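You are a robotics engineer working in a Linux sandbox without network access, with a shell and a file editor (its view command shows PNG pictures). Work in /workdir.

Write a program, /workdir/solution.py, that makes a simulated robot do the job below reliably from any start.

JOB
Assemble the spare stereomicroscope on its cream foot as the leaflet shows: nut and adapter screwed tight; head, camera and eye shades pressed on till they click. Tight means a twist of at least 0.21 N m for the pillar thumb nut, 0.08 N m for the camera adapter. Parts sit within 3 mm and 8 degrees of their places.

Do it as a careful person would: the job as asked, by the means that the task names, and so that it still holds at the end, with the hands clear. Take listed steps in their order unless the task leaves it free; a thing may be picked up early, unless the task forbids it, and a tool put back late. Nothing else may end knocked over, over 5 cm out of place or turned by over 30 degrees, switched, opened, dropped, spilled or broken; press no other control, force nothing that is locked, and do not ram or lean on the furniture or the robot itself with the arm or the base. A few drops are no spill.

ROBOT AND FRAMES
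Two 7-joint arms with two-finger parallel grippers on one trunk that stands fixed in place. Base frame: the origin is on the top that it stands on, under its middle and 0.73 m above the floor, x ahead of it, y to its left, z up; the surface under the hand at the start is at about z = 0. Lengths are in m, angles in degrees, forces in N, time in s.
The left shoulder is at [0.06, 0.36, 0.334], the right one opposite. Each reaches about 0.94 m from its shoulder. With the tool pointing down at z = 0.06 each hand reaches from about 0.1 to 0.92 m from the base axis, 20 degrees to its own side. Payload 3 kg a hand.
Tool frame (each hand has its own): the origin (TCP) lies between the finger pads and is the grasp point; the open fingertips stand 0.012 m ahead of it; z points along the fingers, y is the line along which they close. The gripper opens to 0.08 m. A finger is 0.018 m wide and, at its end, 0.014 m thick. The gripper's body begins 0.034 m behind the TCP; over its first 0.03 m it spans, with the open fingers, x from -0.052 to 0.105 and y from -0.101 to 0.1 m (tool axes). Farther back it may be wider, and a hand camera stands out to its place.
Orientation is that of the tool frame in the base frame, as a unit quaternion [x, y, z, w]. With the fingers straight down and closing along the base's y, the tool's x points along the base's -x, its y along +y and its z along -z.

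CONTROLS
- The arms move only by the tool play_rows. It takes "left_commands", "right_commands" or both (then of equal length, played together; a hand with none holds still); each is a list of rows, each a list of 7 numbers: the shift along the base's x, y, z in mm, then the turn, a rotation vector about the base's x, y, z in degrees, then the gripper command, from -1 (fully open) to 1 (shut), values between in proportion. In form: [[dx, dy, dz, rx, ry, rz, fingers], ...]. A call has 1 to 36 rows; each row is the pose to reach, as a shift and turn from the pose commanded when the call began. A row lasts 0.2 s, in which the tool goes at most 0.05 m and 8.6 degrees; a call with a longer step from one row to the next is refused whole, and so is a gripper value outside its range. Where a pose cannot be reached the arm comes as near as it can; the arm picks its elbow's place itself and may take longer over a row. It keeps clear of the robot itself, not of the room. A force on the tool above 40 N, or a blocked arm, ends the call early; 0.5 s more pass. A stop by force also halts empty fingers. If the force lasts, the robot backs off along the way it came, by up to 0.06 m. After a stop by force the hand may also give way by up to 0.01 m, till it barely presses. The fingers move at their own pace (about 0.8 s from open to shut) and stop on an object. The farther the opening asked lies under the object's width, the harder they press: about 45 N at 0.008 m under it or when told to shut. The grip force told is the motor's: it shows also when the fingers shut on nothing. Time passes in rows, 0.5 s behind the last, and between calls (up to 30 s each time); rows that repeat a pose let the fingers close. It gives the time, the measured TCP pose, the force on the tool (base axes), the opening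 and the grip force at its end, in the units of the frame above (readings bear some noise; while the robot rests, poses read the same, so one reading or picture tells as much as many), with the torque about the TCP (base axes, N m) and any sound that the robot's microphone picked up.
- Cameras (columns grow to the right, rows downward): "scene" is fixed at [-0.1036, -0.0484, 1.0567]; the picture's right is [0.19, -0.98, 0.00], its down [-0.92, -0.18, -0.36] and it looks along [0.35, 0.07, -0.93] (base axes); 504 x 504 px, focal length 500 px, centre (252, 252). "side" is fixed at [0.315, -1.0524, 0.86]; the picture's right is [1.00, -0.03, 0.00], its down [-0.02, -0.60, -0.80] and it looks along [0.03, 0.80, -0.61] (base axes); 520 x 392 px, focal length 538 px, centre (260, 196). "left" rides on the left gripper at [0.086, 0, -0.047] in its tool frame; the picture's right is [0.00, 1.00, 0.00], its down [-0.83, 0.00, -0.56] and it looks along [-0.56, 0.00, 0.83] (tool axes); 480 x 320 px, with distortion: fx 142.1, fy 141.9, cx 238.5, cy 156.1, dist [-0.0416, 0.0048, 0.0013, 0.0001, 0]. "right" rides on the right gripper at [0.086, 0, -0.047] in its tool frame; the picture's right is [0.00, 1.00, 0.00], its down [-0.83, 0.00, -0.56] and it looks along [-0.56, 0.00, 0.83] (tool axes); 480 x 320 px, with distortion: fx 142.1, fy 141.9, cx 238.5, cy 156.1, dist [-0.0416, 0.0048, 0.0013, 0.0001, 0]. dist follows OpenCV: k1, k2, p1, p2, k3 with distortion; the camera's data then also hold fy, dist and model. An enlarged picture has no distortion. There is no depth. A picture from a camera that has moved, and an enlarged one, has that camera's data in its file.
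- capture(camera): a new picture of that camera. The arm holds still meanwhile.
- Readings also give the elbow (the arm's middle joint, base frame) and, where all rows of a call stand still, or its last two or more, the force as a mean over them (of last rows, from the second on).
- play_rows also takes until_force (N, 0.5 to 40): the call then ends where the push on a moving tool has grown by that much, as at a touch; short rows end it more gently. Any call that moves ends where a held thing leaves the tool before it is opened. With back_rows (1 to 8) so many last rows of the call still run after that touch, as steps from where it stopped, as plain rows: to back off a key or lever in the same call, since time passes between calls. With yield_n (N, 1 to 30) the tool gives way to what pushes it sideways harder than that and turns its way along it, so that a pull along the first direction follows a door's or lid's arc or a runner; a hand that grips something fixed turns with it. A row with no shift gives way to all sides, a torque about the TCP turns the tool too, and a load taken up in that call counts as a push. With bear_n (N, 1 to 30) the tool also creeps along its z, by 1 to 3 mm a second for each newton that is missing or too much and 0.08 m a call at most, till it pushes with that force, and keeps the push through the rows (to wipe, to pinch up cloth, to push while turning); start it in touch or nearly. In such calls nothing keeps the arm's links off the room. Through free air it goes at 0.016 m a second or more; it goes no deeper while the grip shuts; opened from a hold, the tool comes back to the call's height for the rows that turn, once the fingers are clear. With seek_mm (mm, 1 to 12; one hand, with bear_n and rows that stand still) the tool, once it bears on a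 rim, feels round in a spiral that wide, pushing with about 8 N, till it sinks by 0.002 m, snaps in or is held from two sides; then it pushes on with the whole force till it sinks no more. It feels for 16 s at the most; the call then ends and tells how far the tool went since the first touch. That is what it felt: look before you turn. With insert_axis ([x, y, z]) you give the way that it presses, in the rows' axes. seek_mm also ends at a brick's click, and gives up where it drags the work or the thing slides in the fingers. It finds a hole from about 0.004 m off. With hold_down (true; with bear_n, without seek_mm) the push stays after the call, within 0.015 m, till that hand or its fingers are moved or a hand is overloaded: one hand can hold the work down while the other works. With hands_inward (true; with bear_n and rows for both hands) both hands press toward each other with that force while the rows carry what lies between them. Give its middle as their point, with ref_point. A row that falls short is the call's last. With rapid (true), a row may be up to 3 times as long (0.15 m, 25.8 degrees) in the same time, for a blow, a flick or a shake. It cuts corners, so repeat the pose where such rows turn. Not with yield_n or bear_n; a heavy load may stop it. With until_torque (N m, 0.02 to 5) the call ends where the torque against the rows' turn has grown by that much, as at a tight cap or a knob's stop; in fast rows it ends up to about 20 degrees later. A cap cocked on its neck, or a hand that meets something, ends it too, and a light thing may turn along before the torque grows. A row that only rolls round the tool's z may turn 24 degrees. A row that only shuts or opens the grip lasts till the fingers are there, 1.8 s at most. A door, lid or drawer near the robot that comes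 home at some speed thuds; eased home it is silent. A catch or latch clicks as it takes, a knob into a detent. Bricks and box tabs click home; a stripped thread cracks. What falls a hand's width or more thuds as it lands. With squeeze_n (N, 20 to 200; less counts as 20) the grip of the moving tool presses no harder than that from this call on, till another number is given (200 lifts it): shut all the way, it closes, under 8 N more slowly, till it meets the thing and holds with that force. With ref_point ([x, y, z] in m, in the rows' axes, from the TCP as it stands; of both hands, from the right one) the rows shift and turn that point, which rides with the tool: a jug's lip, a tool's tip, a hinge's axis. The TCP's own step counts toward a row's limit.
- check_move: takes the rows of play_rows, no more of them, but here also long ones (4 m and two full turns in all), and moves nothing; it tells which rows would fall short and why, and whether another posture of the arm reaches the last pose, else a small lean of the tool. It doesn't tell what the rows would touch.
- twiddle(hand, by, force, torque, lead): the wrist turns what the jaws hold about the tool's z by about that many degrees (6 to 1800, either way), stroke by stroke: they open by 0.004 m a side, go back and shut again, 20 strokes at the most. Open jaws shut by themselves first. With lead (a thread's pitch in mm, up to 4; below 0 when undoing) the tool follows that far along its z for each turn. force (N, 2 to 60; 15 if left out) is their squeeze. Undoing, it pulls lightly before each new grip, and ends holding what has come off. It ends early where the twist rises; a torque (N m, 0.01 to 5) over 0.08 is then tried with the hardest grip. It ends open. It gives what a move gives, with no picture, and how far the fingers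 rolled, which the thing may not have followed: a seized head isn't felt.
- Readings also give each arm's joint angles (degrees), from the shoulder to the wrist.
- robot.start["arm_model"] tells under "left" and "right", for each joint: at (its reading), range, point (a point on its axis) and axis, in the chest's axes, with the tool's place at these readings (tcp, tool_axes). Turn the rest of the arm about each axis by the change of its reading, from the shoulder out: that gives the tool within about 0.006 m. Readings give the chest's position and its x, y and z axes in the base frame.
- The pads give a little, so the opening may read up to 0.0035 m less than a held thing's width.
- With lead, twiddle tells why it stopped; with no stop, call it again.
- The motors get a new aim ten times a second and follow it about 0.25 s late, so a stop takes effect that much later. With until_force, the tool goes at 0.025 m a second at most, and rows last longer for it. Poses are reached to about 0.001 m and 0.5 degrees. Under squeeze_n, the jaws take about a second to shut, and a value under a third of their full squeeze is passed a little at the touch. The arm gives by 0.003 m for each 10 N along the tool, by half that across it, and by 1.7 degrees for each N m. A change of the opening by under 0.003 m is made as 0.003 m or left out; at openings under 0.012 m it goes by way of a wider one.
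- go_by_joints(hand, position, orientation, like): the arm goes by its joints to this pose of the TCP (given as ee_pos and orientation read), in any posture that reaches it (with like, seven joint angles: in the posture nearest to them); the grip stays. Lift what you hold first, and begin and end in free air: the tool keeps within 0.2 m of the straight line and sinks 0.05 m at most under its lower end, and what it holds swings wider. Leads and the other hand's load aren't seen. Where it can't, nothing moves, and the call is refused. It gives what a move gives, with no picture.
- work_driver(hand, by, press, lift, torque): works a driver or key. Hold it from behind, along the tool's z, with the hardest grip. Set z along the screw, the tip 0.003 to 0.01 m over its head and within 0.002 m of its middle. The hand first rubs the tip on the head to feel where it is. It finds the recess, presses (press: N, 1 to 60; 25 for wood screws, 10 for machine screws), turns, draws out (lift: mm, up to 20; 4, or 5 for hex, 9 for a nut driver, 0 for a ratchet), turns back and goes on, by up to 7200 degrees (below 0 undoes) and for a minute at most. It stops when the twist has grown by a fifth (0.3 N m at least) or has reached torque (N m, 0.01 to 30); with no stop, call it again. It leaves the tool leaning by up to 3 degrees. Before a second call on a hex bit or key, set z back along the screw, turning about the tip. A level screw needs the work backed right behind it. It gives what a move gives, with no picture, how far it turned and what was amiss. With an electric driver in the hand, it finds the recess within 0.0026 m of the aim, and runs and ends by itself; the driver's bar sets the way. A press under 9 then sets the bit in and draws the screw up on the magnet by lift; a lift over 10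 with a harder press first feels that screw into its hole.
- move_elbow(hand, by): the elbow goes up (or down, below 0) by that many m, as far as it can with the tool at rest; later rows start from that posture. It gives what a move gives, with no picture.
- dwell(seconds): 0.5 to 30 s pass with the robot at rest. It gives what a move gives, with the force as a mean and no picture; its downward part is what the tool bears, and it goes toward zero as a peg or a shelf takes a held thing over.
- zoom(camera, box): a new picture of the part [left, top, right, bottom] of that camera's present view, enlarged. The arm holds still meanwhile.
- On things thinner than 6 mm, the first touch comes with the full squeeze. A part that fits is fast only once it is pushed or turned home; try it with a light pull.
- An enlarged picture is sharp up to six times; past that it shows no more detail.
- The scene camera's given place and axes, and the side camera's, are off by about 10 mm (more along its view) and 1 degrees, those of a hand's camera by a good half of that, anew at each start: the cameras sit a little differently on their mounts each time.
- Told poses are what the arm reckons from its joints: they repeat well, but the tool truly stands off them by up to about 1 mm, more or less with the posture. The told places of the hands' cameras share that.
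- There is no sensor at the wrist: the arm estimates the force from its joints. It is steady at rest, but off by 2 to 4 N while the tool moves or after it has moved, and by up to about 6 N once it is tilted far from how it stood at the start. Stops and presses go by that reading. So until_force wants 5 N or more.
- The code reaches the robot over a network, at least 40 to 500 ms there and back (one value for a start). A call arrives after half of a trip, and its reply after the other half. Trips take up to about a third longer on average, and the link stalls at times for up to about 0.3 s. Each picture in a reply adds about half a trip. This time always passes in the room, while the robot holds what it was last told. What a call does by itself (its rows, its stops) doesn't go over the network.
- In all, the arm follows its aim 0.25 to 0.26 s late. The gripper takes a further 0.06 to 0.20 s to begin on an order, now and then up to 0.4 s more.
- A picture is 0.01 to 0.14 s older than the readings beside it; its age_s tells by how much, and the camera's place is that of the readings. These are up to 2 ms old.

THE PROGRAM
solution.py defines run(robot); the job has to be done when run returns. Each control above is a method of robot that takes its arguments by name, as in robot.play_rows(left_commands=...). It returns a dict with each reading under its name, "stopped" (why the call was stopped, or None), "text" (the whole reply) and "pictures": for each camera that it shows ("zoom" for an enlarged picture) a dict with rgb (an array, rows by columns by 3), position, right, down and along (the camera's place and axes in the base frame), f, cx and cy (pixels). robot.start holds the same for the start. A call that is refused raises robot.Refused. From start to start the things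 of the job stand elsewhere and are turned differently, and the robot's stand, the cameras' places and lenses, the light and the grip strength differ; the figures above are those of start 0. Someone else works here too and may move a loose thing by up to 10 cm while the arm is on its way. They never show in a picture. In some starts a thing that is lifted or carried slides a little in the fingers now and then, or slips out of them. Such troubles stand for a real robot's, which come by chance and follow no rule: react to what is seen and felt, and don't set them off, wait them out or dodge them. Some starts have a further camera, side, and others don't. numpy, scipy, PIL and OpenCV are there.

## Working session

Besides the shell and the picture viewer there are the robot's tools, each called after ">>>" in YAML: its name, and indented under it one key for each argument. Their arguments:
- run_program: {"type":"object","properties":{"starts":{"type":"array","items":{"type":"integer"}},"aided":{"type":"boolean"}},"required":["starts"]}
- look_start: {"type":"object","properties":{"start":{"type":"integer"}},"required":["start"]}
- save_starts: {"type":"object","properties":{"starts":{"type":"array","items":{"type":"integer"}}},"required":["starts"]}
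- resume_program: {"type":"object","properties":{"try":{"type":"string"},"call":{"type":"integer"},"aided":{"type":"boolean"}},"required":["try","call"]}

Start 0 reads:
t: 0.0
left_ee_pos: [0.5851, 0.1923, 0.2494]
left_orientation: [-0.001, 1.0, 0.0, -0.001]
left_wrist_force: [0.0, 0.0, 0.0]
left_wrist_torque: [0.0, 0.0, 0.0]
left_width: 0.08
left_gripper_force: 0.1
left_joint angles: [12.3, 6.2, 5.5, 123.7, -0.7, 50.2, 18.4]
left_elbow: [0.171, 0.328, 0.6392]
right_ee_pos: [0.5715, -0.2425, 0.2623]
right_orientation: [-0.001, 1.0, 0.0, 0.0]
right_wrist_force: [0.0, 0.0, 0.0]
right_wrist_torque: [0.0, 0.0, 0.0]
right_width: 0.08
right_gripper_force: 0.1
right_joint angles: [8.0, 0.9, 4.9, 128.4, -0.1, 50.7, 13.0]
right_elbow: [0.1451, -0.3411, 0.6492]
chest position: [0.0, -0.0002, 0.3339]
chest axes: [[1.0, 0.0, 0.0], [0.0, 1.0, 0.0], [0.0, 0.0, 1.0]]
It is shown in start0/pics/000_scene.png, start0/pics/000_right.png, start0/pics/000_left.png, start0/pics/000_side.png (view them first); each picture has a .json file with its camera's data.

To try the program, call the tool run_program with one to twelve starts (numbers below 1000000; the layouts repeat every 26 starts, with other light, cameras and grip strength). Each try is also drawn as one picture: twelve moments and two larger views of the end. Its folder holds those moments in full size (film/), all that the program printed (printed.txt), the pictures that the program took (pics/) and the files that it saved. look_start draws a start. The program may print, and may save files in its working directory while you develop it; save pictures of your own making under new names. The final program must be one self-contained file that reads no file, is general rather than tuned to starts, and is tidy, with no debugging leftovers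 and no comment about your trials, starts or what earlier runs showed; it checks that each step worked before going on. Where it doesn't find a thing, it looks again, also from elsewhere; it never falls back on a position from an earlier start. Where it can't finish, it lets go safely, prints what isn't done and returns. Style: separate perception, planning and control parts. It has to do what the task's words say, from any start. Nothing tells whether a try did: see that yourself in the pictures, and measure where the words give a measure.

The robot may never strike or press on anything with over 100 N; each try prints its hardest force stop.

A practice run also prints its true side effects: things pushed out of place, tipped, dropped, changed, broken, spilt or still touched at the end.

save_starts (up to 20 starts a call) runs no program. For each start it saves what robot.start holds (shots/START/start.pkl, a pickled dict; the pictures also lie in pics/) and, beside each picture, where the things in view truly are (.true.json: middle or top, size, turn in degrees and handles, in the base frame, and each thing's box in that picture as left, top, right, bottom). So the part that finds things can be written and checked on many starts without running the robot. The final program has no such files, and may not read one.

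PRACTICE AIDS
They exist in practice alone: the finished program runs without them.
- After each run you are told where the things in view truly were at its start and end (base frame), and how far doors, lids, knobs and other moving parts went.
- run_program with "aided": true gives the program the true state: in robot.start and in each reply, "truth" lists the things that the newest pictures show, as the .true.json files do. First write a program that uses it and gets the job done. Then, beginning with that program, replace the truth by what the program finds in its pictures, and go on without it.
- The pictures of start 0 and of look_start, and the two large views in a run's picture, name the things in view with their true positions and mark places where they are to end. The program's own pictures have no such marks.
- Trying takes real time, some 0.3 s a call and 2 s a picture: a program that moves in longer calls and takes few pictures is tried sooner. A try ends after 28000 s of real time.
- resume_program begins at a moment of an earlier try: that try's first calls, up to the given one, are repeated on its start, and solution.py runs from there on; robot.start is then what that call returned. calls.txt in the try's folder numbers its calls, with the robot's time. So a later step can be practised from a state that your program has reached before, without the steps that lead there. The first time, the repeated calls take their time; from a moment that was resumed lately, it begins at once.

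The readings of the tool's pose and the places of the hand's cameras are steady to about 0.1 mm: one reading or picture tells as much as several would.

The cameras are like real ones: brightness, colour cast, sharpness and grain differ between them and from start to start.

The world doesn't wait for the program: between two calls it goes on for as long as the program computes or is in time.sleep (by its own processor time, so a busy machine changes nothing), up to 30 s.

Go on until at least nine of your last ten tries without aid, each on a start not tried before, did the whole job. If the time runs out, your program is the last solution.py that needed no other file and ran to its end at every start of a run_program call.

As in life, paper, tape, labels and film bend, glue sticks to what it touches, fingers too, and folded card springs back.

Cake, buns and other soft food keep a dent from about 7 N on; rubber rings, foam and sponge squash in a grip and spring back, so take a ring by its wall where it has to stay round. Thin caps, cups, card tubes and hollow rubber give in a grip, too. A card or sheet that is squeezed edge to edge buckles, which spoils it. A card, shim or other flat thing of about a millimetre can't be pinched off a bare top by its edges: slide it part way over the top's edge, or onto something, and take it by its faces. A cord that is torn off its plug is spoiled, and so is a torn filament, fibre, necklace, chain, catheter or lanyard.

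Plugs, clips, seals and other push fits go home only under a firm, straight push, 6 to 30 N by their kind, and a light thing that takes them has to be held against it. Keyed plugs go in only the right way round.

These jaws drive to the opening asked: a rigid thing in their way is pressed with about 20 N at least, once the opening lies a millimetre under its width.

```bash
cd /workdir; ls -laR . | head -50; for f in start0/pics/*.json; do echo $f; cat $f; echo; done; nproc; free -g; python3 -V
```

```text
.:
total 16
drwxr-xr-x  4 agent agent 4096 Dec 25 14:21 .
drwxr-xr-x 22 root  root  4096 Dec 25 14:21 ..
drwxr-xr-x  2 agent agent 4096 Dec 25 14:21 pics
drwxr-xr-x  3 agent agent 4096 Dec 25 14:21 start0

./pics:
total 8
drwxr-xr-x 2 agent agent 4096 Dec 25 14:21 .
drwxr-xr-x 4 agent agent 4096 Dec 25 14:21 ..

./start0:
total 12
drwxr-xr-x 3 agent agent 4096 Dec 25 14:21 .
drwxr-xr-x 4 agent agent 4096 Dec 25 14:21 ..
drwxr-xr-x 2 agent agent 4096 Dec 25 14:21 pics

./start0/pics:
total 1164
drwxr-xr-x 2 agent agent   4096 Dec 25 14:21 .
drwxr-xr-x 3 agent agent   4096 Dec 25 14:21 ..
-rw-r--r-- 1 agent agent    273 Jan  1  1970 000_left.json
-rw-r--r-- 1 agent agent 225710 Jan  1  1970 000_left.png
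-rw-r--r-- 1 agent agent    273 Jan  1  1970 000_right.json
-rw-r--r-- 1 agent agent 218766 Jan  1  1970 000_right.png
-rw-r--r-- 1 agent agent    199 Jan  1  1970 000_scene.json
-rw-r--r-- 1 agent agent 377296 Jan  1  1970 000_scene.png
-rw-r--r-- 1 agent agent    196 Jan  1  1970 000_side.json
-rw-r--r-- 1 agent agent 334358 Jan  1  1970 000_side.png
start0/pics/000_left.json
{"position": [0.4984, 0.1915, 0.2965], "right": [0.0001, 1.0, 0.0013], "down": [0.8286, -0.0008, 0.5599], "along": [0.5599, 0.0011, -0.8286], "f": 142.1, "cx": 238.5, "cy": 156.1, "fy": 141.9, "dist": [-0.0416, 0.0048, 0.0013, 0.0001, 0], "model": "radial", "age_s": 0.107}
start0/pics/000_right.json
{"position": [0.4858, -0.2426, 0.31], "right": [0.0003, 1.0, 0.0001], "down": [0.8279, -0.0002, 0.5609], "along": [0.5609, -0.0001, -0.8279], "f": 142.1, "cx": 238.5, "cy": 156.1, "fy": 141.9, "dist": [-0.0416, 0.0048, 0.0013, 0.0001, 0], "model": "radial", "age_s": 0.127}
start0/pics/000_scene.json
{"position": [-0.1036, -0.0484, 1.0567], "right": [0.1887, -0.982, 0.0], "down": [-0.9163, -0.1761, -0.3597], "along": [0.3532, 0.0679, -0.9331], "f": 499.6, "cx": 252.0, "cy": 252.0, "age_s": 0.114}
start0/pics/000_side.json
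{"position": [0.315, -1.0524, 0.86], "right": [0.9994, -0.0346, 0.0], "down": [-0.0209, -0.6049, -0.7961], "along": [0.0275, 0.7956, -0.6052], "f": 538.5, "cx": 260.0, "cy": 196.0, "age_s": 0.136}
2
               total        used        free      shared  buff/cache   available
Mem:               3           0           3           0           0           3
Swap:              0           0           0
Python 3.13.15
```

View /workdir/start0/pics/000_scene.png

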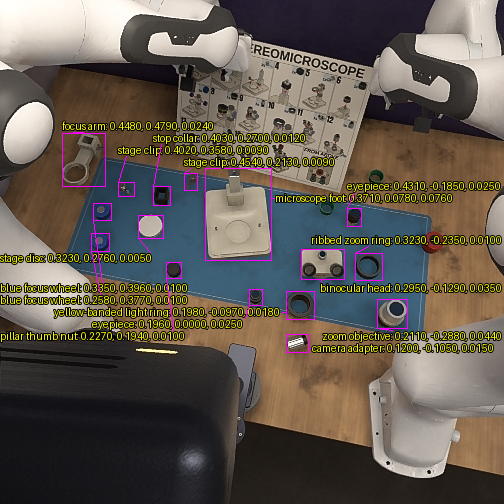

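View /workdir/start0/pics/000_right.png

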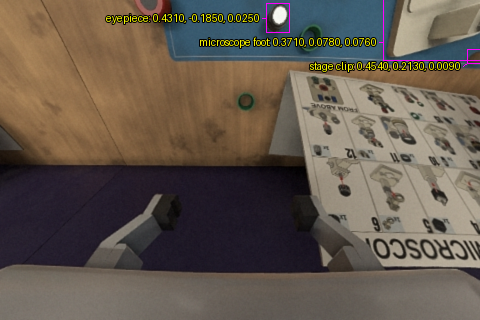

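View /workdir/start0/pics/000_left.png

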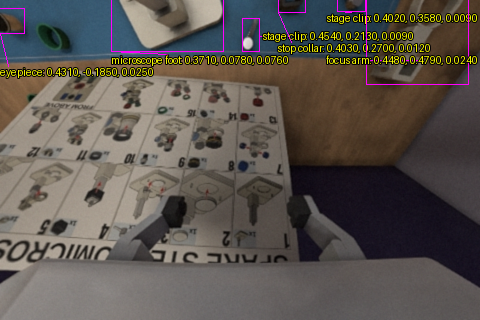

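View /workdir/start0/pics/000_side.png

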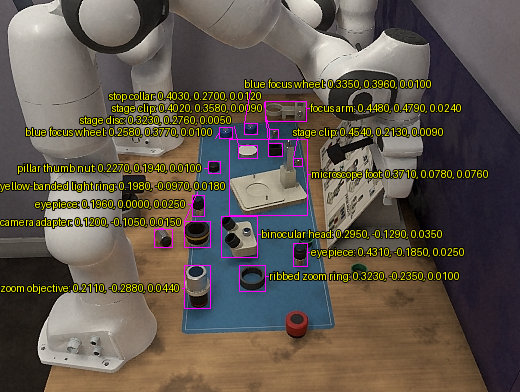

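>>> save_starts:
  starts: [0,1,2,3,4,5,6,7,8,9,10,11,12]

```text
shots/0: start.pkl, pics/000_scene.true.json, pics/000_right.true.json, pics/000_left.true.json, pics/000_side.true.json
shots/1: start.pkl, pics/000_scene.true.json, pics/000_right.true.json, pics/000_left.true.json, pics/000_side.true.json
shots/2: start.pkl, pics/000_scene.true.json, pics/000_right.true.json, pics/000_left.true.json, pics/000_side.true.json
shots/3: start.pkl, pics/000_scene.true.json, pics/000_right.true.json, pics/000_left.true.json, pics/000_side.true.json
shots/4: start.pkl, pics/000_scene.true.json, pics/000_right.true.json, pics/000_left.true.json, pics/000_side.true.json
shots/5: start.pkl, pics/000_scene.true.json, pics/000_right.true.json, pics/000_left.true.json, pics/000_side.true.json
shots/6: start.pkl, pics/000_scene.true.json, pics/000_right.true.json, pics/000_left.true.json, pics/000_side.true.json
shots/7: start.pkl, pics/000_scene.true.json, pics/000_right.true.json, pics/000_left.true.json, pics/000_side.true.json
shots/8: start.pkl, pics/000_scene.true.json, pics/000_right.true.json, pics/000_left.true.json, pics/000_side.true.json
shots/9: start.pkl, pics/000_scene.true.json, pics/000_right.true.json, pics/000_left.true.json, pics/000_side.true.json
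shots/10: start.pkl, pics/000_scene.true.json, pics/000_right.true.json, pics/000_left.true.json, pics/000_side.true.json
shots/11: start.pkl, pics/000_scene.true.json, pics/000_right.true.json, pics/000_left.true.json, pics/000_side.true.json
shots/12: start.pkl, pics/000_scene.true.json, pics/000_right.true.json, pics/000_left.true.json, pics/000_side.true.json
```

```bash
cd /workdir; ls shots/0 shots/0/pics; python3 -c "
import json
d=json.load(open('shots/0/pics/000_scene.true.json'))
print(type(d))
for x in (d if isinstance(d,list) else d.items()): print(x)
"
python3 -c "
import pickle
d=pickle.load(open('shots/0/start.pkl','rb'))
for k,v in d.items():
    if k=='pictures': print(k,{a:list(b.keys()) for a,b in v.items()})
    else: print(k,v)
"
```

```text
shots/0:
pics
start.pkl

shots/0/pics:
000_left.json
000_left.png
000_left.true.json
000_right.json
000_right.png
000_right.true.json
000_scene.json
000_scene.png
000_scene.true.json
000_side.json
000_side.png
000_side.true.json
<class 'dict'>
('time_s', 0.0)
('things', [{'name': 'microscope foot', 'centre': [0.371, 0.078, 0.076], 'size': [0.144, 0.174, 0.152], 'yaw': -73.0, 'tilt': 0, 'foot_top_z': [0.0, 0.152], 'box': [205, 168, 271, 260]}, {'name': 'stage disc', 'centre': [0.323, 0.276, 0.005], 'size': [0.055, 0.055, 0.01], 'yaw': 160.0, 'tilt': 0, 'foot_top_z': [0.0, 0.01], 'box': [138, 215, 163, 238]}, {'name': 'stage clip', 'centre': [0.454, 0.213, 0.009], 'size': [0.044, 0.017, 0.018], 'yaw': 159.0, 'tilt': 0, 'foot_top_z': [0.0, 0.018], 'box': [184, 173, 197, 190]}, {'name': 'stage clip', 'centre': [0.402, 0.358, 0.009], 'size': [0.044, 0.017, 0.018], 'yaw': -118.0, 'tilt': 0, 'foot_top_z': [0.0, 0.018], 'box': [118, 182, 134, 196]}, {'name': 'stop collar', 'centre': [0.403, 0.27, 0.012], 'size': [0.037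, 0.031, 0.024], 'yaw': -174.0, 'tilt': 0, 'foot_top_z': [0.0, 0.024], 'box': [153, 186, 170, 205]}, {'name': 'focus arm', 'centre': [0.448, 0.479, 0.024], 'size': [0.076, 0.131, 0.048], 'yaw': -96.0, 'tilt': 0, 'foot_top_z': [0.0, 0.048], 'box': [62, 133, 105, 186]}, {'name': 'blue focus wheel', 'centre': [0.335, 0.396, 0.01], 'size': [0.037, 0.037, 0.02], 'yaw': 88.0, 'tilt': 0, 'foot_top_z': [0.0, 0.02], 'box': [93, 203, 111, 220]}, {'name': 'blue focus wheel', 'centre': [0.258, 0.377, 0.01], 'size': [0.037, 0.037, 0.02], 'yaw': 79.0, 'tilt': 0, 'foot_top_z': [0.0, 0.02], 'box': [91, 233, 109, 251]}, {'name': 'yellow-banded light ring', 'centre': [0.198, -0.097, 0.018], 'size': [0.058, 0.058, 0.036], 'yaw': 168.0, 'tilt': 0, 'foot_top_z': [0.0, 0.036], 'box': [286, 291, 314, 319]}, {'name': 'zoom objective', 'centre': [0.211, -0.288, 0.044], 'size': [0.051, 0.051, 0.088], 'yaw': 174.0, 'tilt': 0, 'foot_top_z': [0.0, 0.088], 'box': [377, 299, 407, 328]}, {'name': 'ribbed zoom ring', 'centre': [0.323, -0.235, 0.01], 'size': [0.055, 0.055, 0.02], 'yaw': -22.0, 'tilt': 0, 'foot_top_z': [0.0, 0.02], 'box': [355, 253, 382, 280]}, {'name': 'eyepiece', 'centre': [0.196, 0.0, 0.025], 'size': [0.028, 0.028, 0.05], 'yaw': 167.0, 'tilt': 0, 'foot_top_z': [0.0, 0.05], 'box': [249, 289, 262, 305]}, {'name': 'eyepiece', 'centre': [0.431, -0.185, 0.025], 'size': [0.028, 0.028, 0.05], 'yaw': -43.0, 'tilt': 0, 'foot_top_z': [0.0, 0.05], 'box': [347, 208, 361, 226]}, {'name': 'pillar thumb nut', 'centre': [0.227, 0.194, 0.01], 'size': [0.031, 0.031, 0.019], 'yaw': 163.0, 'tilt': 0, 'foot_top_z': [0.0, 0.019], 'box': [166, 262, 181, 278]}, {'name': 'binocular head', 'centre': [0.295, -0.129, 0.035], 'size': [0.09, 0.071, 0.07], 'yaw': -80.0, 'tilt': 0, 'foot_top_z': [0.0, 0.07], 'box': [301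, 249, 344, 279]}, {'name': 'camera adapter', 'centre': [0.12, -0.105, 0.015], 'size': [0.029, 0.029, 0.041], 'yaw': 119.0, 'tilt': 90, 'foot_top_z': [0.0, 0.03], 'box': [286, 334, 308, 352]}])
stopped None
text t: 0.0
left_ee_pos: [0.5851, 0.1923, 0.2494]
left_orientation: [-0.001, 1.0, 0.0, -0.001]
left_wrist_force: [0.0, 0.0, 0.0]
left_wrist_torque: [0.0, 0.0, 0.0]
left_width: 0.08
left_gripper_force: 0.1
left_joint angles: [12.3, 6.2, 5.5, 123.7, -0.7, 50.2, 18.4]
left_elbow: [0.171, 0.328, 0.6392]
right_ee_pos: [0.5715, -0.2425, 0.2623]
right_orientation: [-0.001, 1.0, 0.0, 0.0]
right_wrist_force: [0.0, 0.0, 0.0]
right_wrist_torque: [0.0, 0.0, 0.0]
right_width: 0.08
right_gripper_force: 0.1
right_joint angles: [8.0, 0.9, 4.9, 128.4, -0.1, 50.7, 13.0]
right_elbow: [0.1451, -0.3411, 0.6492]
chest position: [0.0, -0.0002, 0.3339]
chest axes: [[1.0, 0.0, 0.0], [0.0, 1.0, 0.0], [0.0, 0.0, 1.0]]
t 0.0
left_ee_pos [0.5851, 0.1923, 0.2494]
left_orientation [-0.001, 1.0, 0.0, -0.001]
left_wrist_force [0.0, 0.0, 0.0]
left_wrist_torque [0.0, 0.0, 0.0]
left_width 0.08
left_gripper_force 0.1
left_joint angles [12.3, 6.2, 5.5, 123.7, -0.7, 50.2, 18.4]
left_elbow [0.171, 0.328, 0.6392]
right_ee_pos [0.5715, -0.2425, 0.2623]
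right_orientation [-0.001, 1.0, 0.0, 0.0]
right_wrist_force [0.0, 0.0, 0.0]
right_wrist_torque [0.0, 0.0, 0.0]
right_width 0.08
right_gripper_force 0.1
right_joint angles [8.0, 0.9, 4.9, 128.4, -0.1, 50.7, 13.0]
right_elbow [0.1451, -0.3411, 0.6492]
chest position [0.0, -0.0002, 0.3339]
chest axes [[1.0, 0.0, 0.0], [0.0, 1.0, 0.0], [0.0, 0.0, 1.0]]
pictures {'scene': ['position', 'right', 'down', 'along', 'f', 'cx', 'cy', 'age_s', 'rgb'], 'right': ['position', 'right', 'down', 'along', 'f', 'cx', 'cy', 'fy', 'dist', 'model', 'age_s', 'rgb'], 'left': ['position', 'right', 'down', 'along', 'f', 'cx', 'cy', 'fy', 'dist', 'model', 'age_s', 'rgb'], 'side': ['position', 'right', 'down', 'along', 'f', 'cx', 'cy', 'age_s', 'rgb']}
arm_model {'left': {'at': [12.34, 6.17, 5.49, 123.73, -0.75, 50.18, 18.35], 'range': [[-164.0, 164.0], [-99.0, 99.0], [-164.0, 164.0], [6.0, 174.0], [-164.0, 164.0], [-33.0, 179.0], [-209.0, 119.0]], 'point': [[0.06, 0.36, 0.0], [0.06, 0.36, 0.0], [0.0932, 0.3527, 0.3142], [0.1713, 0.3276, 0.3054], [0.5017, 0.2196, 0.1225], [0.5017, 0.2196, 0.1225], [0.5851, 0.192, 0.0155]], 'axis': [[0.0, 0.0, -1.0], [0.2138, 0.9769, 0.0], [-0.105, 0.023, -0.9942], [0.3056, 0.9521, -0.0103], [-0.7287, 0.2408, 0.641], [0.3136, 0.9496, -0.0003], [0.001, 0.0, 1.0]], 'slides': [False, False, False, False, False, False, False], 'tcp': [0.585, 0.192, -0.0845], 'tool_axes': [[-1.0, -0.0013, 0.001], [-0.0013, 1.0, 0.0], [-0.001, 0.0, -1.0]]}, 'right': {'at': [8.02, 0.9, 4.94, 128.39, -0.14, 50.71, 12.99], 'range': [[-164.0, 164.0], [-99.0, 99.0], [-164.0, 164.0], [6.0, 174.0], [-164.0, 164.0], [-33.0, 179.0], [-209.0, 119.0]], 'point': [[0.06, -0.36, 0.0], [0.06, -0.36, 0.0], [0.0649, -0.3593, 0.316], [0.1453, -0.3408, 0.3147], [0.4858, -0.2622, 0.1354], [0.4858, -0.2622, 0.1354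], [0.5715, -0.2424, 0.0284]], 'axis': [[0.0, 0.0, 1.0], [-0.1394, 0.9902, 0.0], [0.0155, 0.0022, 0.9999], [-0.2243, 0.9745, 0.0014], [0.754, 0.1744, -0.6333], [-0.2258, 0.9742, -0.0006], [0.0001, -0.0006, -1.0]], 'slides': [False, False, False, False, False, False, False], 'tcp': [0.5715, -0.2425, -0.0716], 'tool_axes': [[-1.0, -0.001, -0.0001], [-0.001, 1.0, -0.0006], [0.0001, -0.0006, -1.0]]}}
```

```bash
cd /workdir; cat > tools_m.py <<'E'
import sys, pickle, numpy as np
from PIL import Image
def montage(ims, cols, out, scale=1):
    ims=[Image.fromarray(i) if isinstance(i,np.ndarray) else i for i in ims]
    if scale!=1: ims=[i.resize((int(i.width*scale),int(i.height*scale)),Image.LANCZOS) for i in ims]
    w=max(i.width for i in ims);h=max(i.height for i in ims)
    rows=(len(ims)+cols-1)//cols
    M=Image.new('RGB',(w*cols,h*rows))
    for k,i in enumerate(ims): M.paste(i,((k%cols)*w,(k//cols)*h))
    M.save(out)
E
python3 -c "
from tools_m import *
S=[pickle.load(open(f'shots/{i}/start.pkl','rb')) for i in range(13)]
for s in S: print(list(s['pictures'].keys()), s['pictures']['scene']['position'], s['pictures']['scene']['f'], s['pictures']['scene']['rgb'].shape, s['left_ee_pos'], s['right_ee_pos'],s['chest position'], s['pictures']['left']['f'])
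montage([s['pictures']['scene']['rgb'] for s in S[:6]],3,'m.png')
"
cat > solution.py <<'E'
import numpy as np
def run(robot):
    r=robot.play_rows(left_commands=[[-20*i,25*i,15*i,0,0,0,-1] for i in range(1,11)],right_commands=[[-20*i,-20*i,15*i,0,0,0,-1] for i in range(1,11)])
    print(r['text'], list(r['pictures']))
    r=robot.capture(camera='scene')
    print(r['text'])
    for b in ([170,20,390,200],[170,30,275,135],[275,40,380,145],[170,90,275,195],[275,100,380,205]):
        r=robot.zoom(camera='scene',box=b)
        print(r['text'],{k:(v.shape if k=='rgb' else v) for k,v in r['pictures']['zoom'].items()})
E
```

```text
['scene', 'right', 'left', 'side'] [-0.1036 -0.0484  1.0567] 499.6 (504, 504, 3) [0.5851, 0.1923, 0.2494] [0.5715, -0.2425, 0.2623] [0.0, -0.0002, 0.3339] 142.1
['scene', 'right', 'left', 'side'] [-0.089  -0.0058  0.8807] 221.0 (504, 504, 3) [0.5905, 0.0201, 0.3316] [0.5182, -0.4211, 0.3022] [0.0001, -0.0, 0.334] 142.1
['scene', 'right', 'left', 'side'] [0.0673 0.0684 1.0517] 471.5 (504, 504, 3) [0.5702, 0.272, 0.3559] [0.5148, -0.2038, 0.3368] [0.0001, -0.0, 0.3341] 142.1
['scene', 'right', 'left', 'side'] [0.0289 0.0572 1.1899] 542.2 (504, 504, 3) [0.5009, 0.2513, 0.3291] [0.5103, -0.1523, 0.3284] [0.0002, -0.0002, 0.3339] 142.1
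['scene', 'right', 'left', 'side'] [ 0.0199 -0.0328  1.123 ] 518.8 (504, 504, 3) [0.5857, 0.0328, 0.293] [0.327, -0.4341, 0.3382] [-0.0, 0.0001, 0.3341] 142.1
['scene', 'right', 'left', 'side'] [-4.760e-02 -2.000e-04  1.037e+00] 521.8 (504, 504, 3) [0.5878, 0.1783, 0.2718] [0.5796, -0.3105, 0.2999] [0.0, -0.0, 0.334] 142.1
['scene', 'right', 'left', 'side'] [-0.0018 -0.0206  1.0965] 529.5 (504, 504, 3) [0.6513, 0.183, 0.2628] [0.5216, -0.3604, 0.3056] [0.0001, 0.0002, 0.334] 142.1
['scene', 'right', 'left', 'side'] [0.3073 0.0243 1.1366] 508.8 (504, 504, 3) [0.535, 0.1944, 0.2751] [0.4965, -0.2024, 0.3105] [0.0001, 0.0, 0.3341] 142.1
['scene', 'right', 'left', 'side'] [-0.0147 -0.115   1.0255] 580.6 (504, 504, 3) [0.4996, 0.2304, 0.2523] [0.509, -0.1813, 0.2514] [-0.0001, 0.0001, 0.3341] 142.1
['scene', 'right', 'left', 'side'] [ 0.047  -0.1982  1.1008] 498.2 (504, 504, 3) [0.5958, -0.0671, 0.2617] [0.4635, -0.486, 0.2876] [0.0002, 0.0, 0.3338] 142.1
['scene', 'right', 'left', 'side'] [ 0.0791 -0.0174  1.0416] 487.8 (504, 504, 3) [0.6499, 0.2143, 0.3333] [0.4538, -0.28, 0.3235] [0.0, 0.0001, 0.334] 142.1
['scene', 'right', 'left', 'side'] [-0.0806  0.1316  1.0981] 490.6 (504, 504, 3) [0.5064, 0.2397, 0.2719] [0.452, -0.2518, 0.3336] [0.0001, 0.0001, 0.3338] 142.1
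['scene', 'right', 'left', 'side'] [-0.0014  0.1177  1.1504] 524.7 (504, 504, 3) [0.4544, 0.4944, 0.3232] [0.5265, -0.0429, 0.2713] [0.0001, -0.0001, 0.334] 142.1
```

View /workdir/m.png

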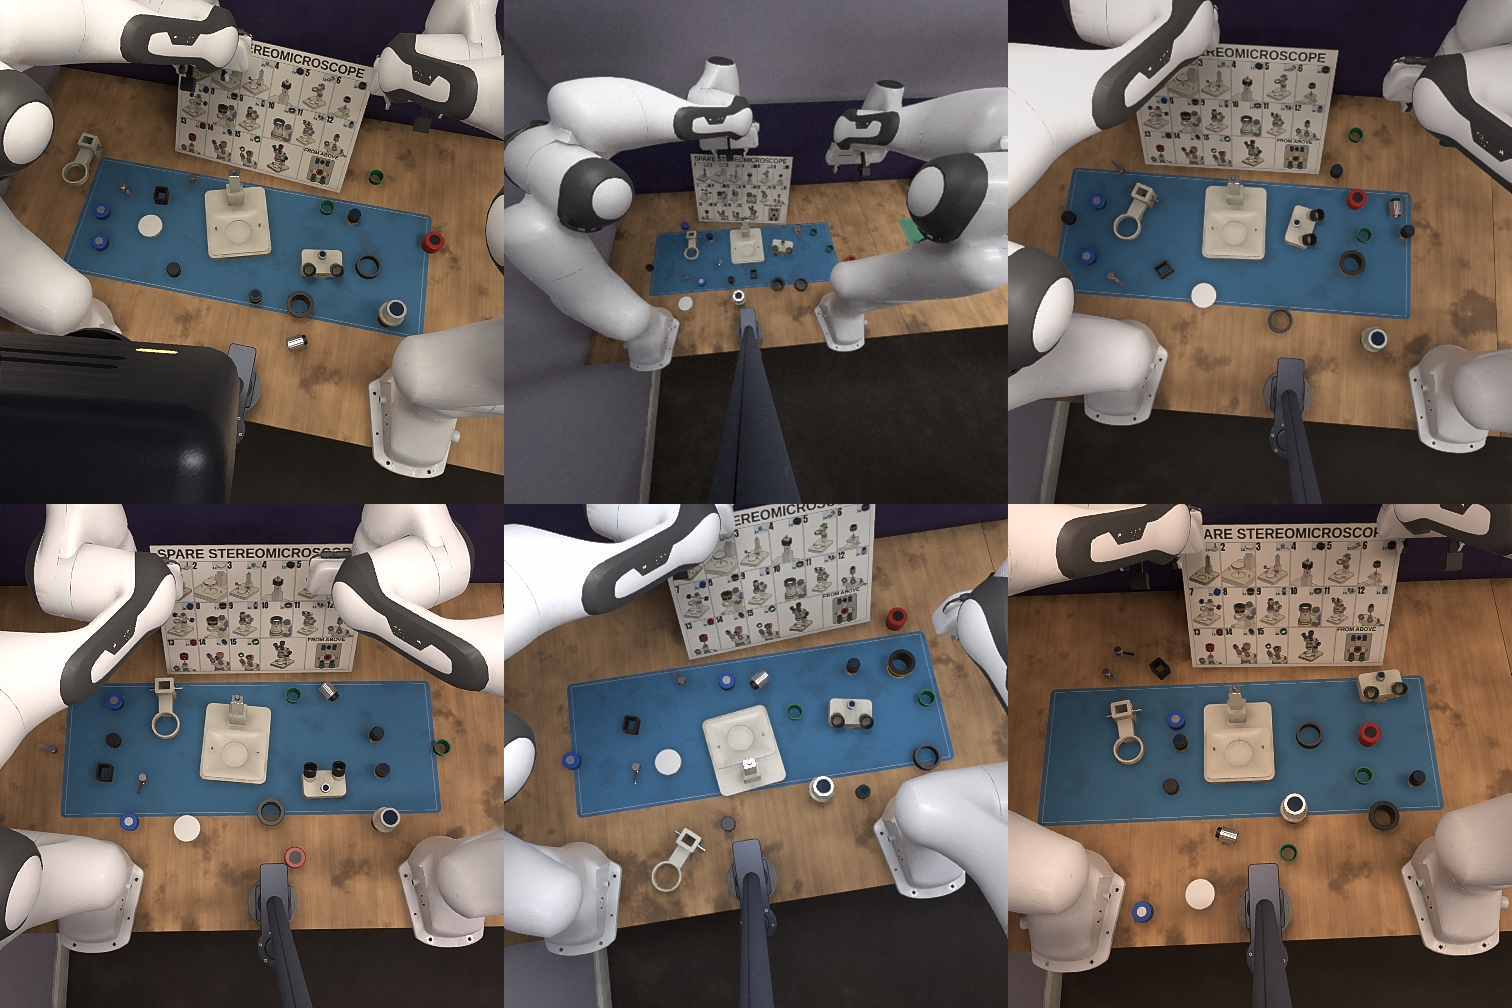

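>>> run_program:
  starts: [0]

```text
start 0: the program ran to its end; ended at 4 s after 7 calls; force stops 0; side effects: none; picture: runs/002_start0/film.png
truly, at the start (base frame, m): microscope foot middle [0.371, 0.078, 0.076], turned -73.0 degrees; stage disc middle [0.323, 0.276, 0.005], turned 160.0 degrees; stage clip middle [0.454, 0.213, 0.009], turned 159.0 degrees; stage clip middle [0.402, 0.358, 0.009], turned -118.0 degrees; stop collar middle [0.403, 0.27, 0.012], turned -174.0 degrees; focus arm middle [0.448, 0.479, 0.024], turned -96.0 degrees; blue focus wheel middle [0.335, 0.396, 0.01], turned 88.0 degrees; blue focus wheel middle [0.258, 0.377, 0.01], turned 79.0 degrees; yellow-banded light ring middle [0.198, -0.097, 0.018], turned 168.0 degrees; zoom objective middle [0.211, -0.288, 0.044], turned 174.0 degrees; ribbed zoom ring middle [0.323, -0.235, 0.01], turned -22.0 degrees; eyepiece middle [0.196, 0.0, 0.025], turned 167.0 degrees; eyepiece middle [0.431, -0.185, 0.025], turned -43.0 degrees; pillar thumb nut middle [0.227, 0.194, 0.01], turned 163.0 degrees; binocular head middle [0.295, -0.129, 0.035], turned -80.0 degrees; camera adapter middle [0.12, -0.105, 0.015], turned 119.0 degrees
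truly, at the end (base frame, m): microscope foot middle [0.371, 0.078, 0.076], turned -73.0 degrees; stage disc middle [0.323, 0.276, 0.005], turned 160.0 degrees; stage clip middle [0.454, 0.213, 0.009], turned 159.0 degrees; stage clip middle [0.402, 0.358, 0.009], turned -118.0 degrees; stop collar middle [0.403, 0.27, 0.012], turned -174.0 degrees; focus arm middle [0.448, 0.479, 0.024], turned -96.0 degrees; blue focus wheel middle [0.335, 0.396, 0.01], turned 88.0 degrees; blue focus wheel middle [0.258, 0.377, 0.01], turned 79.0 degrees; yellow-banded light ring middle [0.198, -0.097, 0.018], turned 168.0 degrees; zoom objective middle [0.211, -0.288, 0.044], turned 174.0 degrees; ribbed zoom ring middle [0.323, -0.235, 0.01], turned -22.0 degrees; eyepiece middle [0.196, 0.0, 0.025], turned 167.0 degrees; eyepiece middle [0.431, -0.185, 0.025], turned -43.0 degrees; pillar thumb nut middle [0.227, 0.194, 0.01], turned 163.0 degrees; binocular head middle [0.295, -0.129, 0.035], turned -80.0 degrees; camera adapter middle [0.12, -0.105, 0.015], turned 119.0 degrees
t: 2.6
left_ee_pos: [0.3842, 0.4417, 0.3998]
left_orientation: [0.0, 1.0, -0.002, 0.001]
left_wrist_force: [-1.0, 1.2, -0.4]
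left_wrist_torque: [0.02, -0.18, 0.04]
left_width: 0.08
left_gripper_force: 0.1
left_joint angles: [-1.2, -42.0, -10.5, 146.0, -7.0, 75.5, -7.2]
left_elbow: [-0.091, 0.3721, 0.6231]
right_ee_pos: [0.3711, -0.4424, 0.4124]
right_orientation: [-0.001, 1.0, 0.001, 0.001]
right_wrist_force: [-0.5, -1.3, 0.7]
right_wrist_torque: [0.29, -0.12, -0.05]
right_width: 0.08
right_gripper_force: 0.1
right_joint angles: [-3.0, -44.4, -9.1, 145.8, -6.4, 78.2, -8.3]
right_elbow: [-0.1042, -0.3649, 0.6169]
left joints allow a turn about the tool's z of: [260.0, -190.0]
right joints allow a turn about the tool's z of: [200.0, -260.0]
chest position: [0.0, -0.0002, 0.3339]
chest axes: [[1.0, 0.0, 0.0], [0.0, 1.0, 0.0], [0.0, 0.0, 1.0]] []
taken
2.29 times; it has an f, cx and cy of its own {'position': array([-0.1036, -0.0484,  1.0567]), 'right': array([ 0.1887, -0.982 ,  0.    ]), 'down': array([-0.9163, -0.1761, -0.3597]), 'along': array([ 0.3532,  0.0679, -0.9331]), 'f': 1144.6, 'cx': 187.9, 'cy': 577.3, 'age_s': 0.123, 'rgb': (504, 504, 3)}
4.80 times; it has an f, cx and cy of its own {'position': array([-0.1036, -0.0484,  1.0567]), 'right': array([ 0.1887, -0.982 ,  0.    ]), 'down': array([-0.9163, -0.1761, -0.3597]), 'along': array([ 0.3532,  0.0679, -0.9331]), 'f': 2398.2, 'cx': 393.6, 'cy': 1065.6, 'age_s': 0.123, 'rgb': (504, 504, 3)}
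4.80 times; it has an f, cx and cy of its own {'position': array([-0.1036, -0.0484,  1.0567]), 'right': array([ 0.1887, -0.982 ,  0.    ]), 'down': array([-0.9163, -0.1761, -0.3597]), 'along': array([ 0.3532,  0.0679, -0.9331]), 'f': 2398.2, 'cx': -110.4, 'cy': 1017.6, 'age_s': 0.113, 'rgb': (504, 504, 3)}
4.80 times; it has an f, cx and cy of its own {'position': array([-0.1036, -0.0484,  1.0567]), 'right': array([ 0.1887, -0.982 ,  0.    ]), 'down': array([-0.9163, -0.1761, -0.3597]), 'along': array([ 0.3532,  0.0679, -0.9331]), 'f': 2398.2, 'cx': 393.6, 'cy': 777.6, 'age_s': 0.137, 'rgb': (504, 504, 3)}
4.80 times; it has an f, cx and cy of its own {'position': array([-0.1036, -0.0484,  1.0567]), 'right': array([ 0.1887, -0.982 ,  0.    ]), 'down': array([-0.9163, -0.1761, -0.3597]), 'along': array([ 0.3532,  0.0679, -0.9331]), 'f': 2398.2, 'cx': -110.4, 'cy': 729.6, 'age_s': 0.137, 'rgb': (504, 504, 3)}
```

```bash
cd /workdir; ls -R runs/002_start0 | head -50; cat runs/002_start0/calls.txt; python3 -c "
from tools_m import *
import glob
f=sorted(glob.glob('runs/002_start0/pics/*zoom.png'))
print(f)
montage([Image.open(x) for x in f[1:]],2,'m.png',1.5)
"
```

```text
runs/002_start0:
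calls.txt
film
film.png
pics
printed.txt
solution.py

runs/002_start0/film:
00_0s.png
01_0s.png
02_0s.png
03_3s.png
04_3s.png
05_3s.png
06_3s.png
07_3s.png
08_3s.png
09_4s.png
10_4s.png
11_4s.png

runs/002_start0/pics:
000_left.json
000_left.png
000_right.json
000_right.png
000_scene.json
000_scene.png
000_side.json
000_side.png
002_scene.json
002_scene.png
003_zoom.json
003_zoom.png
004_zoom.json
004_zoom.png
005_zoom.json
005_zoom.png
006_zoom.json
006_zoom.png
007_zoom.json
007_zoom.png
1 2.6 s play_rows
2 2.7 s capture
3 2.9 s zoom
4 3.1 s zoom
5 3.4 s zoom
6 3.6 s zoom
7 3.8 s zoom
['runs/002_start0/pics/003_zoom.png', 'runs/002_start0/pics/004_zoom.png', 'runs/002_start0/pics/005_zoom.png', 'runs/002_start0/pics/006_zoom.png', 'runs/002_start0/pics/007_zoom.png']
```

View /workdir/m.png

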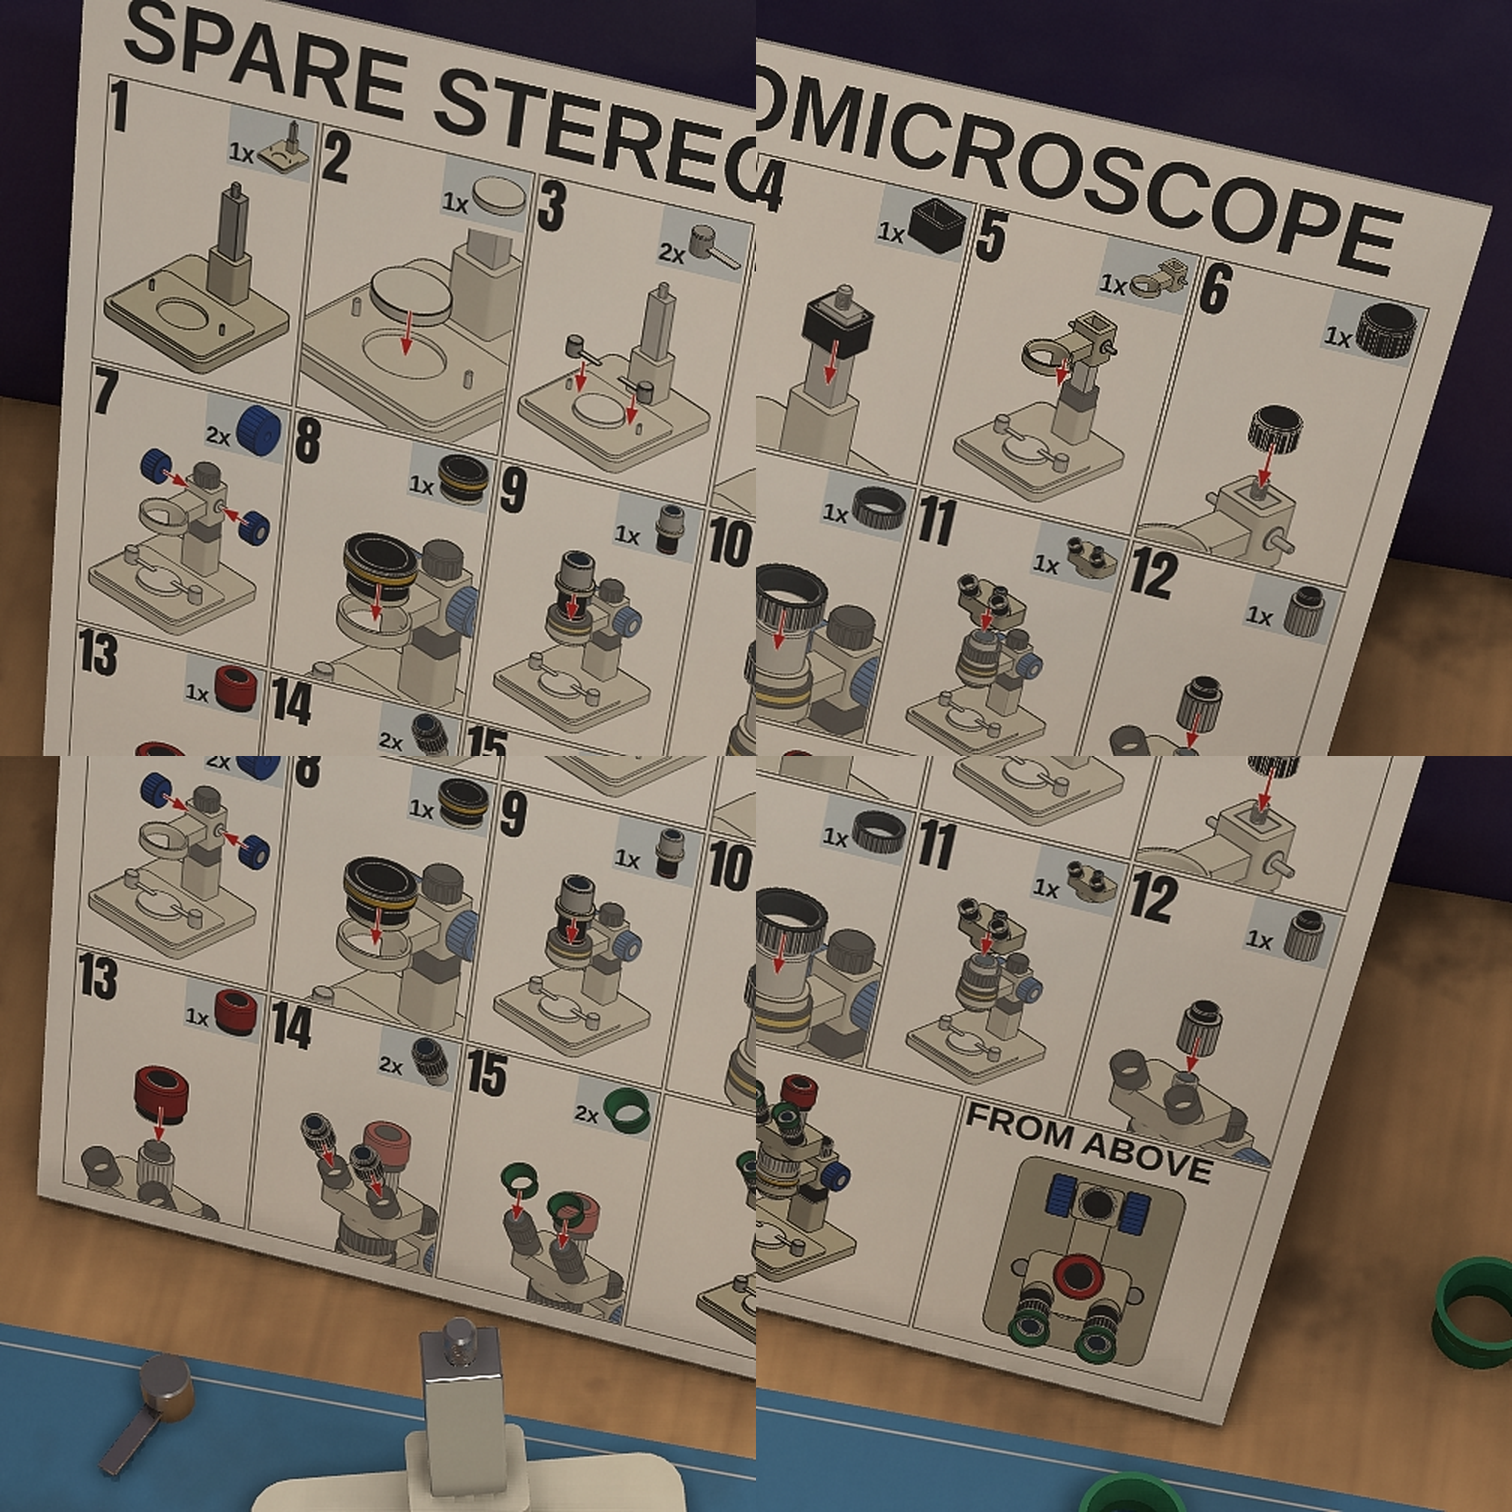

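```bash
cd /workdir; python3 -c "
import json,glob,collections
D=collections.defaultdict(list)
for i in range(13):
    seen={}
    for f in glob.glob(f'shots/{i}/pics/*.true.json'):
        for t in json.load(open(f))['things']:
            seen[(t['name'],tuple(t['centre']))]=t
    for t in seen.values(): D[t['name']].append((i,t))
for n,l in D.items():
    print(n, set(tuple(t['size']) for i,t in l), set(k for i,t in l for k in t)-{'name','centre','size','yaw','tilt','foot_top_z','box'})
    print('   ',' | '.join(f\"{i}:{t['centre'][0]*100:.0f},{t['centre'][1]*100:.0f} y{t['yaw']:.0f}\"+(f\" T{t['tilt']} z{t['centre'][2]}\" if t['tilt'] else '') for i,t in l))
"
python3 -c "
from tools_m import *
S=[pickle.load(open(f'shots/{i}/start.pkl','rb')) for i in range(13)]
montage([s['pictures']['scene']['rgb'] for s in S[6:12]],3,'m.png')
"
```

```text
microscope foot {(0.144, 0.174, 0.152)} set()
    0:37,8 y-73 | 1:38,-2 y-89 | 2:37,14 y-88 | 3:34,7 y-96 | 4:27,-2 y97 | 5:34,4 y-90 | 6:34,6 y-96 | 7:38,16 y-88 | 8:36,1 y-90 | 9:38,-9 y-97 | 10:30,-7 y-89 | 11:33,-6 y-93 | 12:37,13 y-84
stage disc {(0.055, 0.055, 0.01)} set()
    0:32,28 y160 | 1:14,24 y-140 | 2:20,20 y8 | 3:15,18 y172 | 4:27,14 y-82 | 5:3,12 y-164 | 6:13,14 y-67 | 7:12,47 y-55 | 8:31,42 y-173 | 9:35,6 y87 | 10:15,-3 y161 | 11:29,18 y-147 | 12:35,47 y-74
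stage clip {(0.044, 0.017, 0.018)} set()
    0:45,21 y159 | 0:40,36 y-118 | 1:25,25 y64 | 1:30,11 y109 | 2:22,40 y-122 | 2:49,44 y49 | 3:25,28 y164 | 3:33,49 y72 | 4:26,22 y165 | 4:46,10 y35 | 5:51,31 y-120 | 5:57,29 y-103 | 6:22,15 y-84 | 6:30,18 y146 | 7:15,25 y140 | 7:18,35 y-164 | 8:16,8 y131 | 8:47,34 y10 | 9:21,32 y-24 | 9:10,8 y-17 | 10:25,21 y-109 | 10:38,5 y80 | 11:10,16 y-99 | 11:35,31 y-65 | 12:24,16 y111 | 12:9,14 y-149
stop collar {(0.037, 0.031, 0.024)} set()
    0:40,27 y-174 | 1:24,-4 y179 | 2:25,30 y-51 | 3:28,36 y174 | 4:36,21 y-17 | 5:52,21 y42 | 6:18,2 y-139 | 7:20,7 y-87 | 8:33,-13 y-127 | 9:16,-1 y-38 | 10:30,31 y-53 | 11:19,25 y-15 | 12:28,59 y-9
focus arm {(0.076, 0.131, 0.048)} set()
    0:45,48 y-96 | 1:39,22 y-90 | 2:37,38 y-109 | 3:41,22 y-88 | 4:6,15 y-131 | 5:36,27 y-80 | 6:38,33 y107 | 7:54,49 y-179 | 8:29,29 y129 | 9:43,22 y-19 | 10:44,27 y-132 | 11:46,36 y-157 | 12:38,36 y82
blue focus wheel {(0.037, 0.037, 0.02)} set()
    0:34,40 y88 | 0:26,38 y79 | 1:51,27 y-113 | 1:22,18 y-138 | 2:26,48 y3 | 2:40,47 y170 | 3:17,30 y-144 | 3:44,34 y140 | 4:43,-1 y135 | 4:30,35 y147 | 5:1,23 y-137 | 5:39,17 y-160 | 6:5,19 y38 | 6:22,38 y38 | 7:22,21 y-86 | 7:44,43 y91 | 8:47,42 y67 | 8:9,13 y117 | 9:34,40 y27 | 9:54,27 y82 | 10:43,-1 y88 | 10:15,20 y-176 | 11:8,10 y83 | 11:44,24 y4 | 12:35,26 y-124 | 12:43,46 y129
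yellow-banded light ring {(0.058, 0.058, 0.036)} set()
    0:20,-10 y168 | 1:18,-13 y-89 | 2:29,-13 y-18 | 3:18,0 y-165 | 4:40,-39 y-143 | 5:17,-24 y92 | 6:16,-9 y16 | 7:43,-6 y88 | 8:26,14 y118 | 9:14,-21 y89 | 10:30,13 y-76 | 11:21,8 y127 | 12:16,7 y-20
zoom objective {(0.051, 0.051, 0.088)} set()
    0:21,-29 y174 | 1:13,3 y-41 | 2:13,-18 y-17 | 3:16,-24 y-169 | 4:16,-17 y-35 | 5:18,-6 y-129 | 6:18,-26 y10 | 7:26,3 y-103 | 8:21,-3 y-3 | 9:18,-12 y20 | 10:36,-35 y127 | 11:22,-36 y-124 | 12:26,-1 y-12
ribbed zoom ring {(0.055, 0.055, 0.02)} set()
    0:32,-24 y-22 | 1:17,-23 y178 | 2:16,2 y63 | 3:52,-40 y-57 | 4:19,-41 y-173 | 5:35,-11 y32 | 6:50,-40 y85 | 7:6,-10 y67 | 8:19,-27 y-145 | 9:18,-44 y40 | 10:46,-27 y97 | 11:37,-22 y-117 | 12:35,-28 y122
eyepiece {(0.028, 0.028, 0.05)} set()
    0:20,0 y167 | 0:43,-18 y-43 | 1:42,15 y179 | 1:21,6 y3 | 2:51,-8 y-102 | 2:38,-25 y-145 | 3:35,-23 y89 | 3:27,-24 y13 | 4:41,-29 y-59 | 4:14,-25 y-62 | 5:24,-32 y133 | 5:34,16 y-120 | 6:23,-17 y-35 | 6:41,-9 y119 | 7:48,-21 y161 | 7:36,-2 y125 | 8:52,-27 y127 | 8:44,16 y123 | 9:50,-34 y-180 | 9:42,-34 y101 | 10:11,-11 y112 | 10:26,-34 y-150 | 11:19,-9 y18 | 11:38,12 y-121 | 12:50,-18 y-65 | 12:27,-15 y-55
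pillar thumb nut {(0.031, 0.031, 0.019)} set()
    0:23,19 y163 | 1:30,41 y12 | 2:36,53 y12 | 3:35,34 y31 | 4:12,3 y168 | 5:25,18 y-50 | 6:43,24 y99 | 7:44,54 y9 | 8:34,14 y169 | 9:44,-21 y-148 | 10:47,-19 y-72 | 11:37,24 y-170 | 12:16,22 y6
binocular head {(0.09, 0.071, 0.07)} set()
    0:30,-13 y-80 | 1:34,-17 y-104 | 2:37,-2 y-14 | 3:25,-11 y92 | 4:30,-26 y-101 | 5:44,-27 y-84 | 6:33,-10 y-87 | 7:28,32 y137 | 8:22,-13 y-1 | 9:32,-27 y-155 | 10:28,-23 y-95 | 11:45,-35 y78 | 12:40,-3 y22
camera adapter {(0.029, 0.029, 0.041)} set()
    0:12,-10 y119 T90 z0.015 | 1:45,-27 y171 T90 z0.015 | 2:44,-23 y-174 T90 z0.015 | 3:45,-14 y37 T90 z0.015 | 4:42,-8 y-56 T90 z0.015 | 5:14,7 y-110 T90 z0.015 | 6:5,-11 y44 T90 z0.015 | 7:20,-4 y70 T90 z0.015 | 8:9,0 y-167 T90 z0.015 | 9:36,-40 y-96 T90 z0.015 | 10:52,-38 y-156 T90 z0.015 | 11:28,-22 y86 T90 z0.015 | 12:55,-25 y-156 T90 z0.015
```

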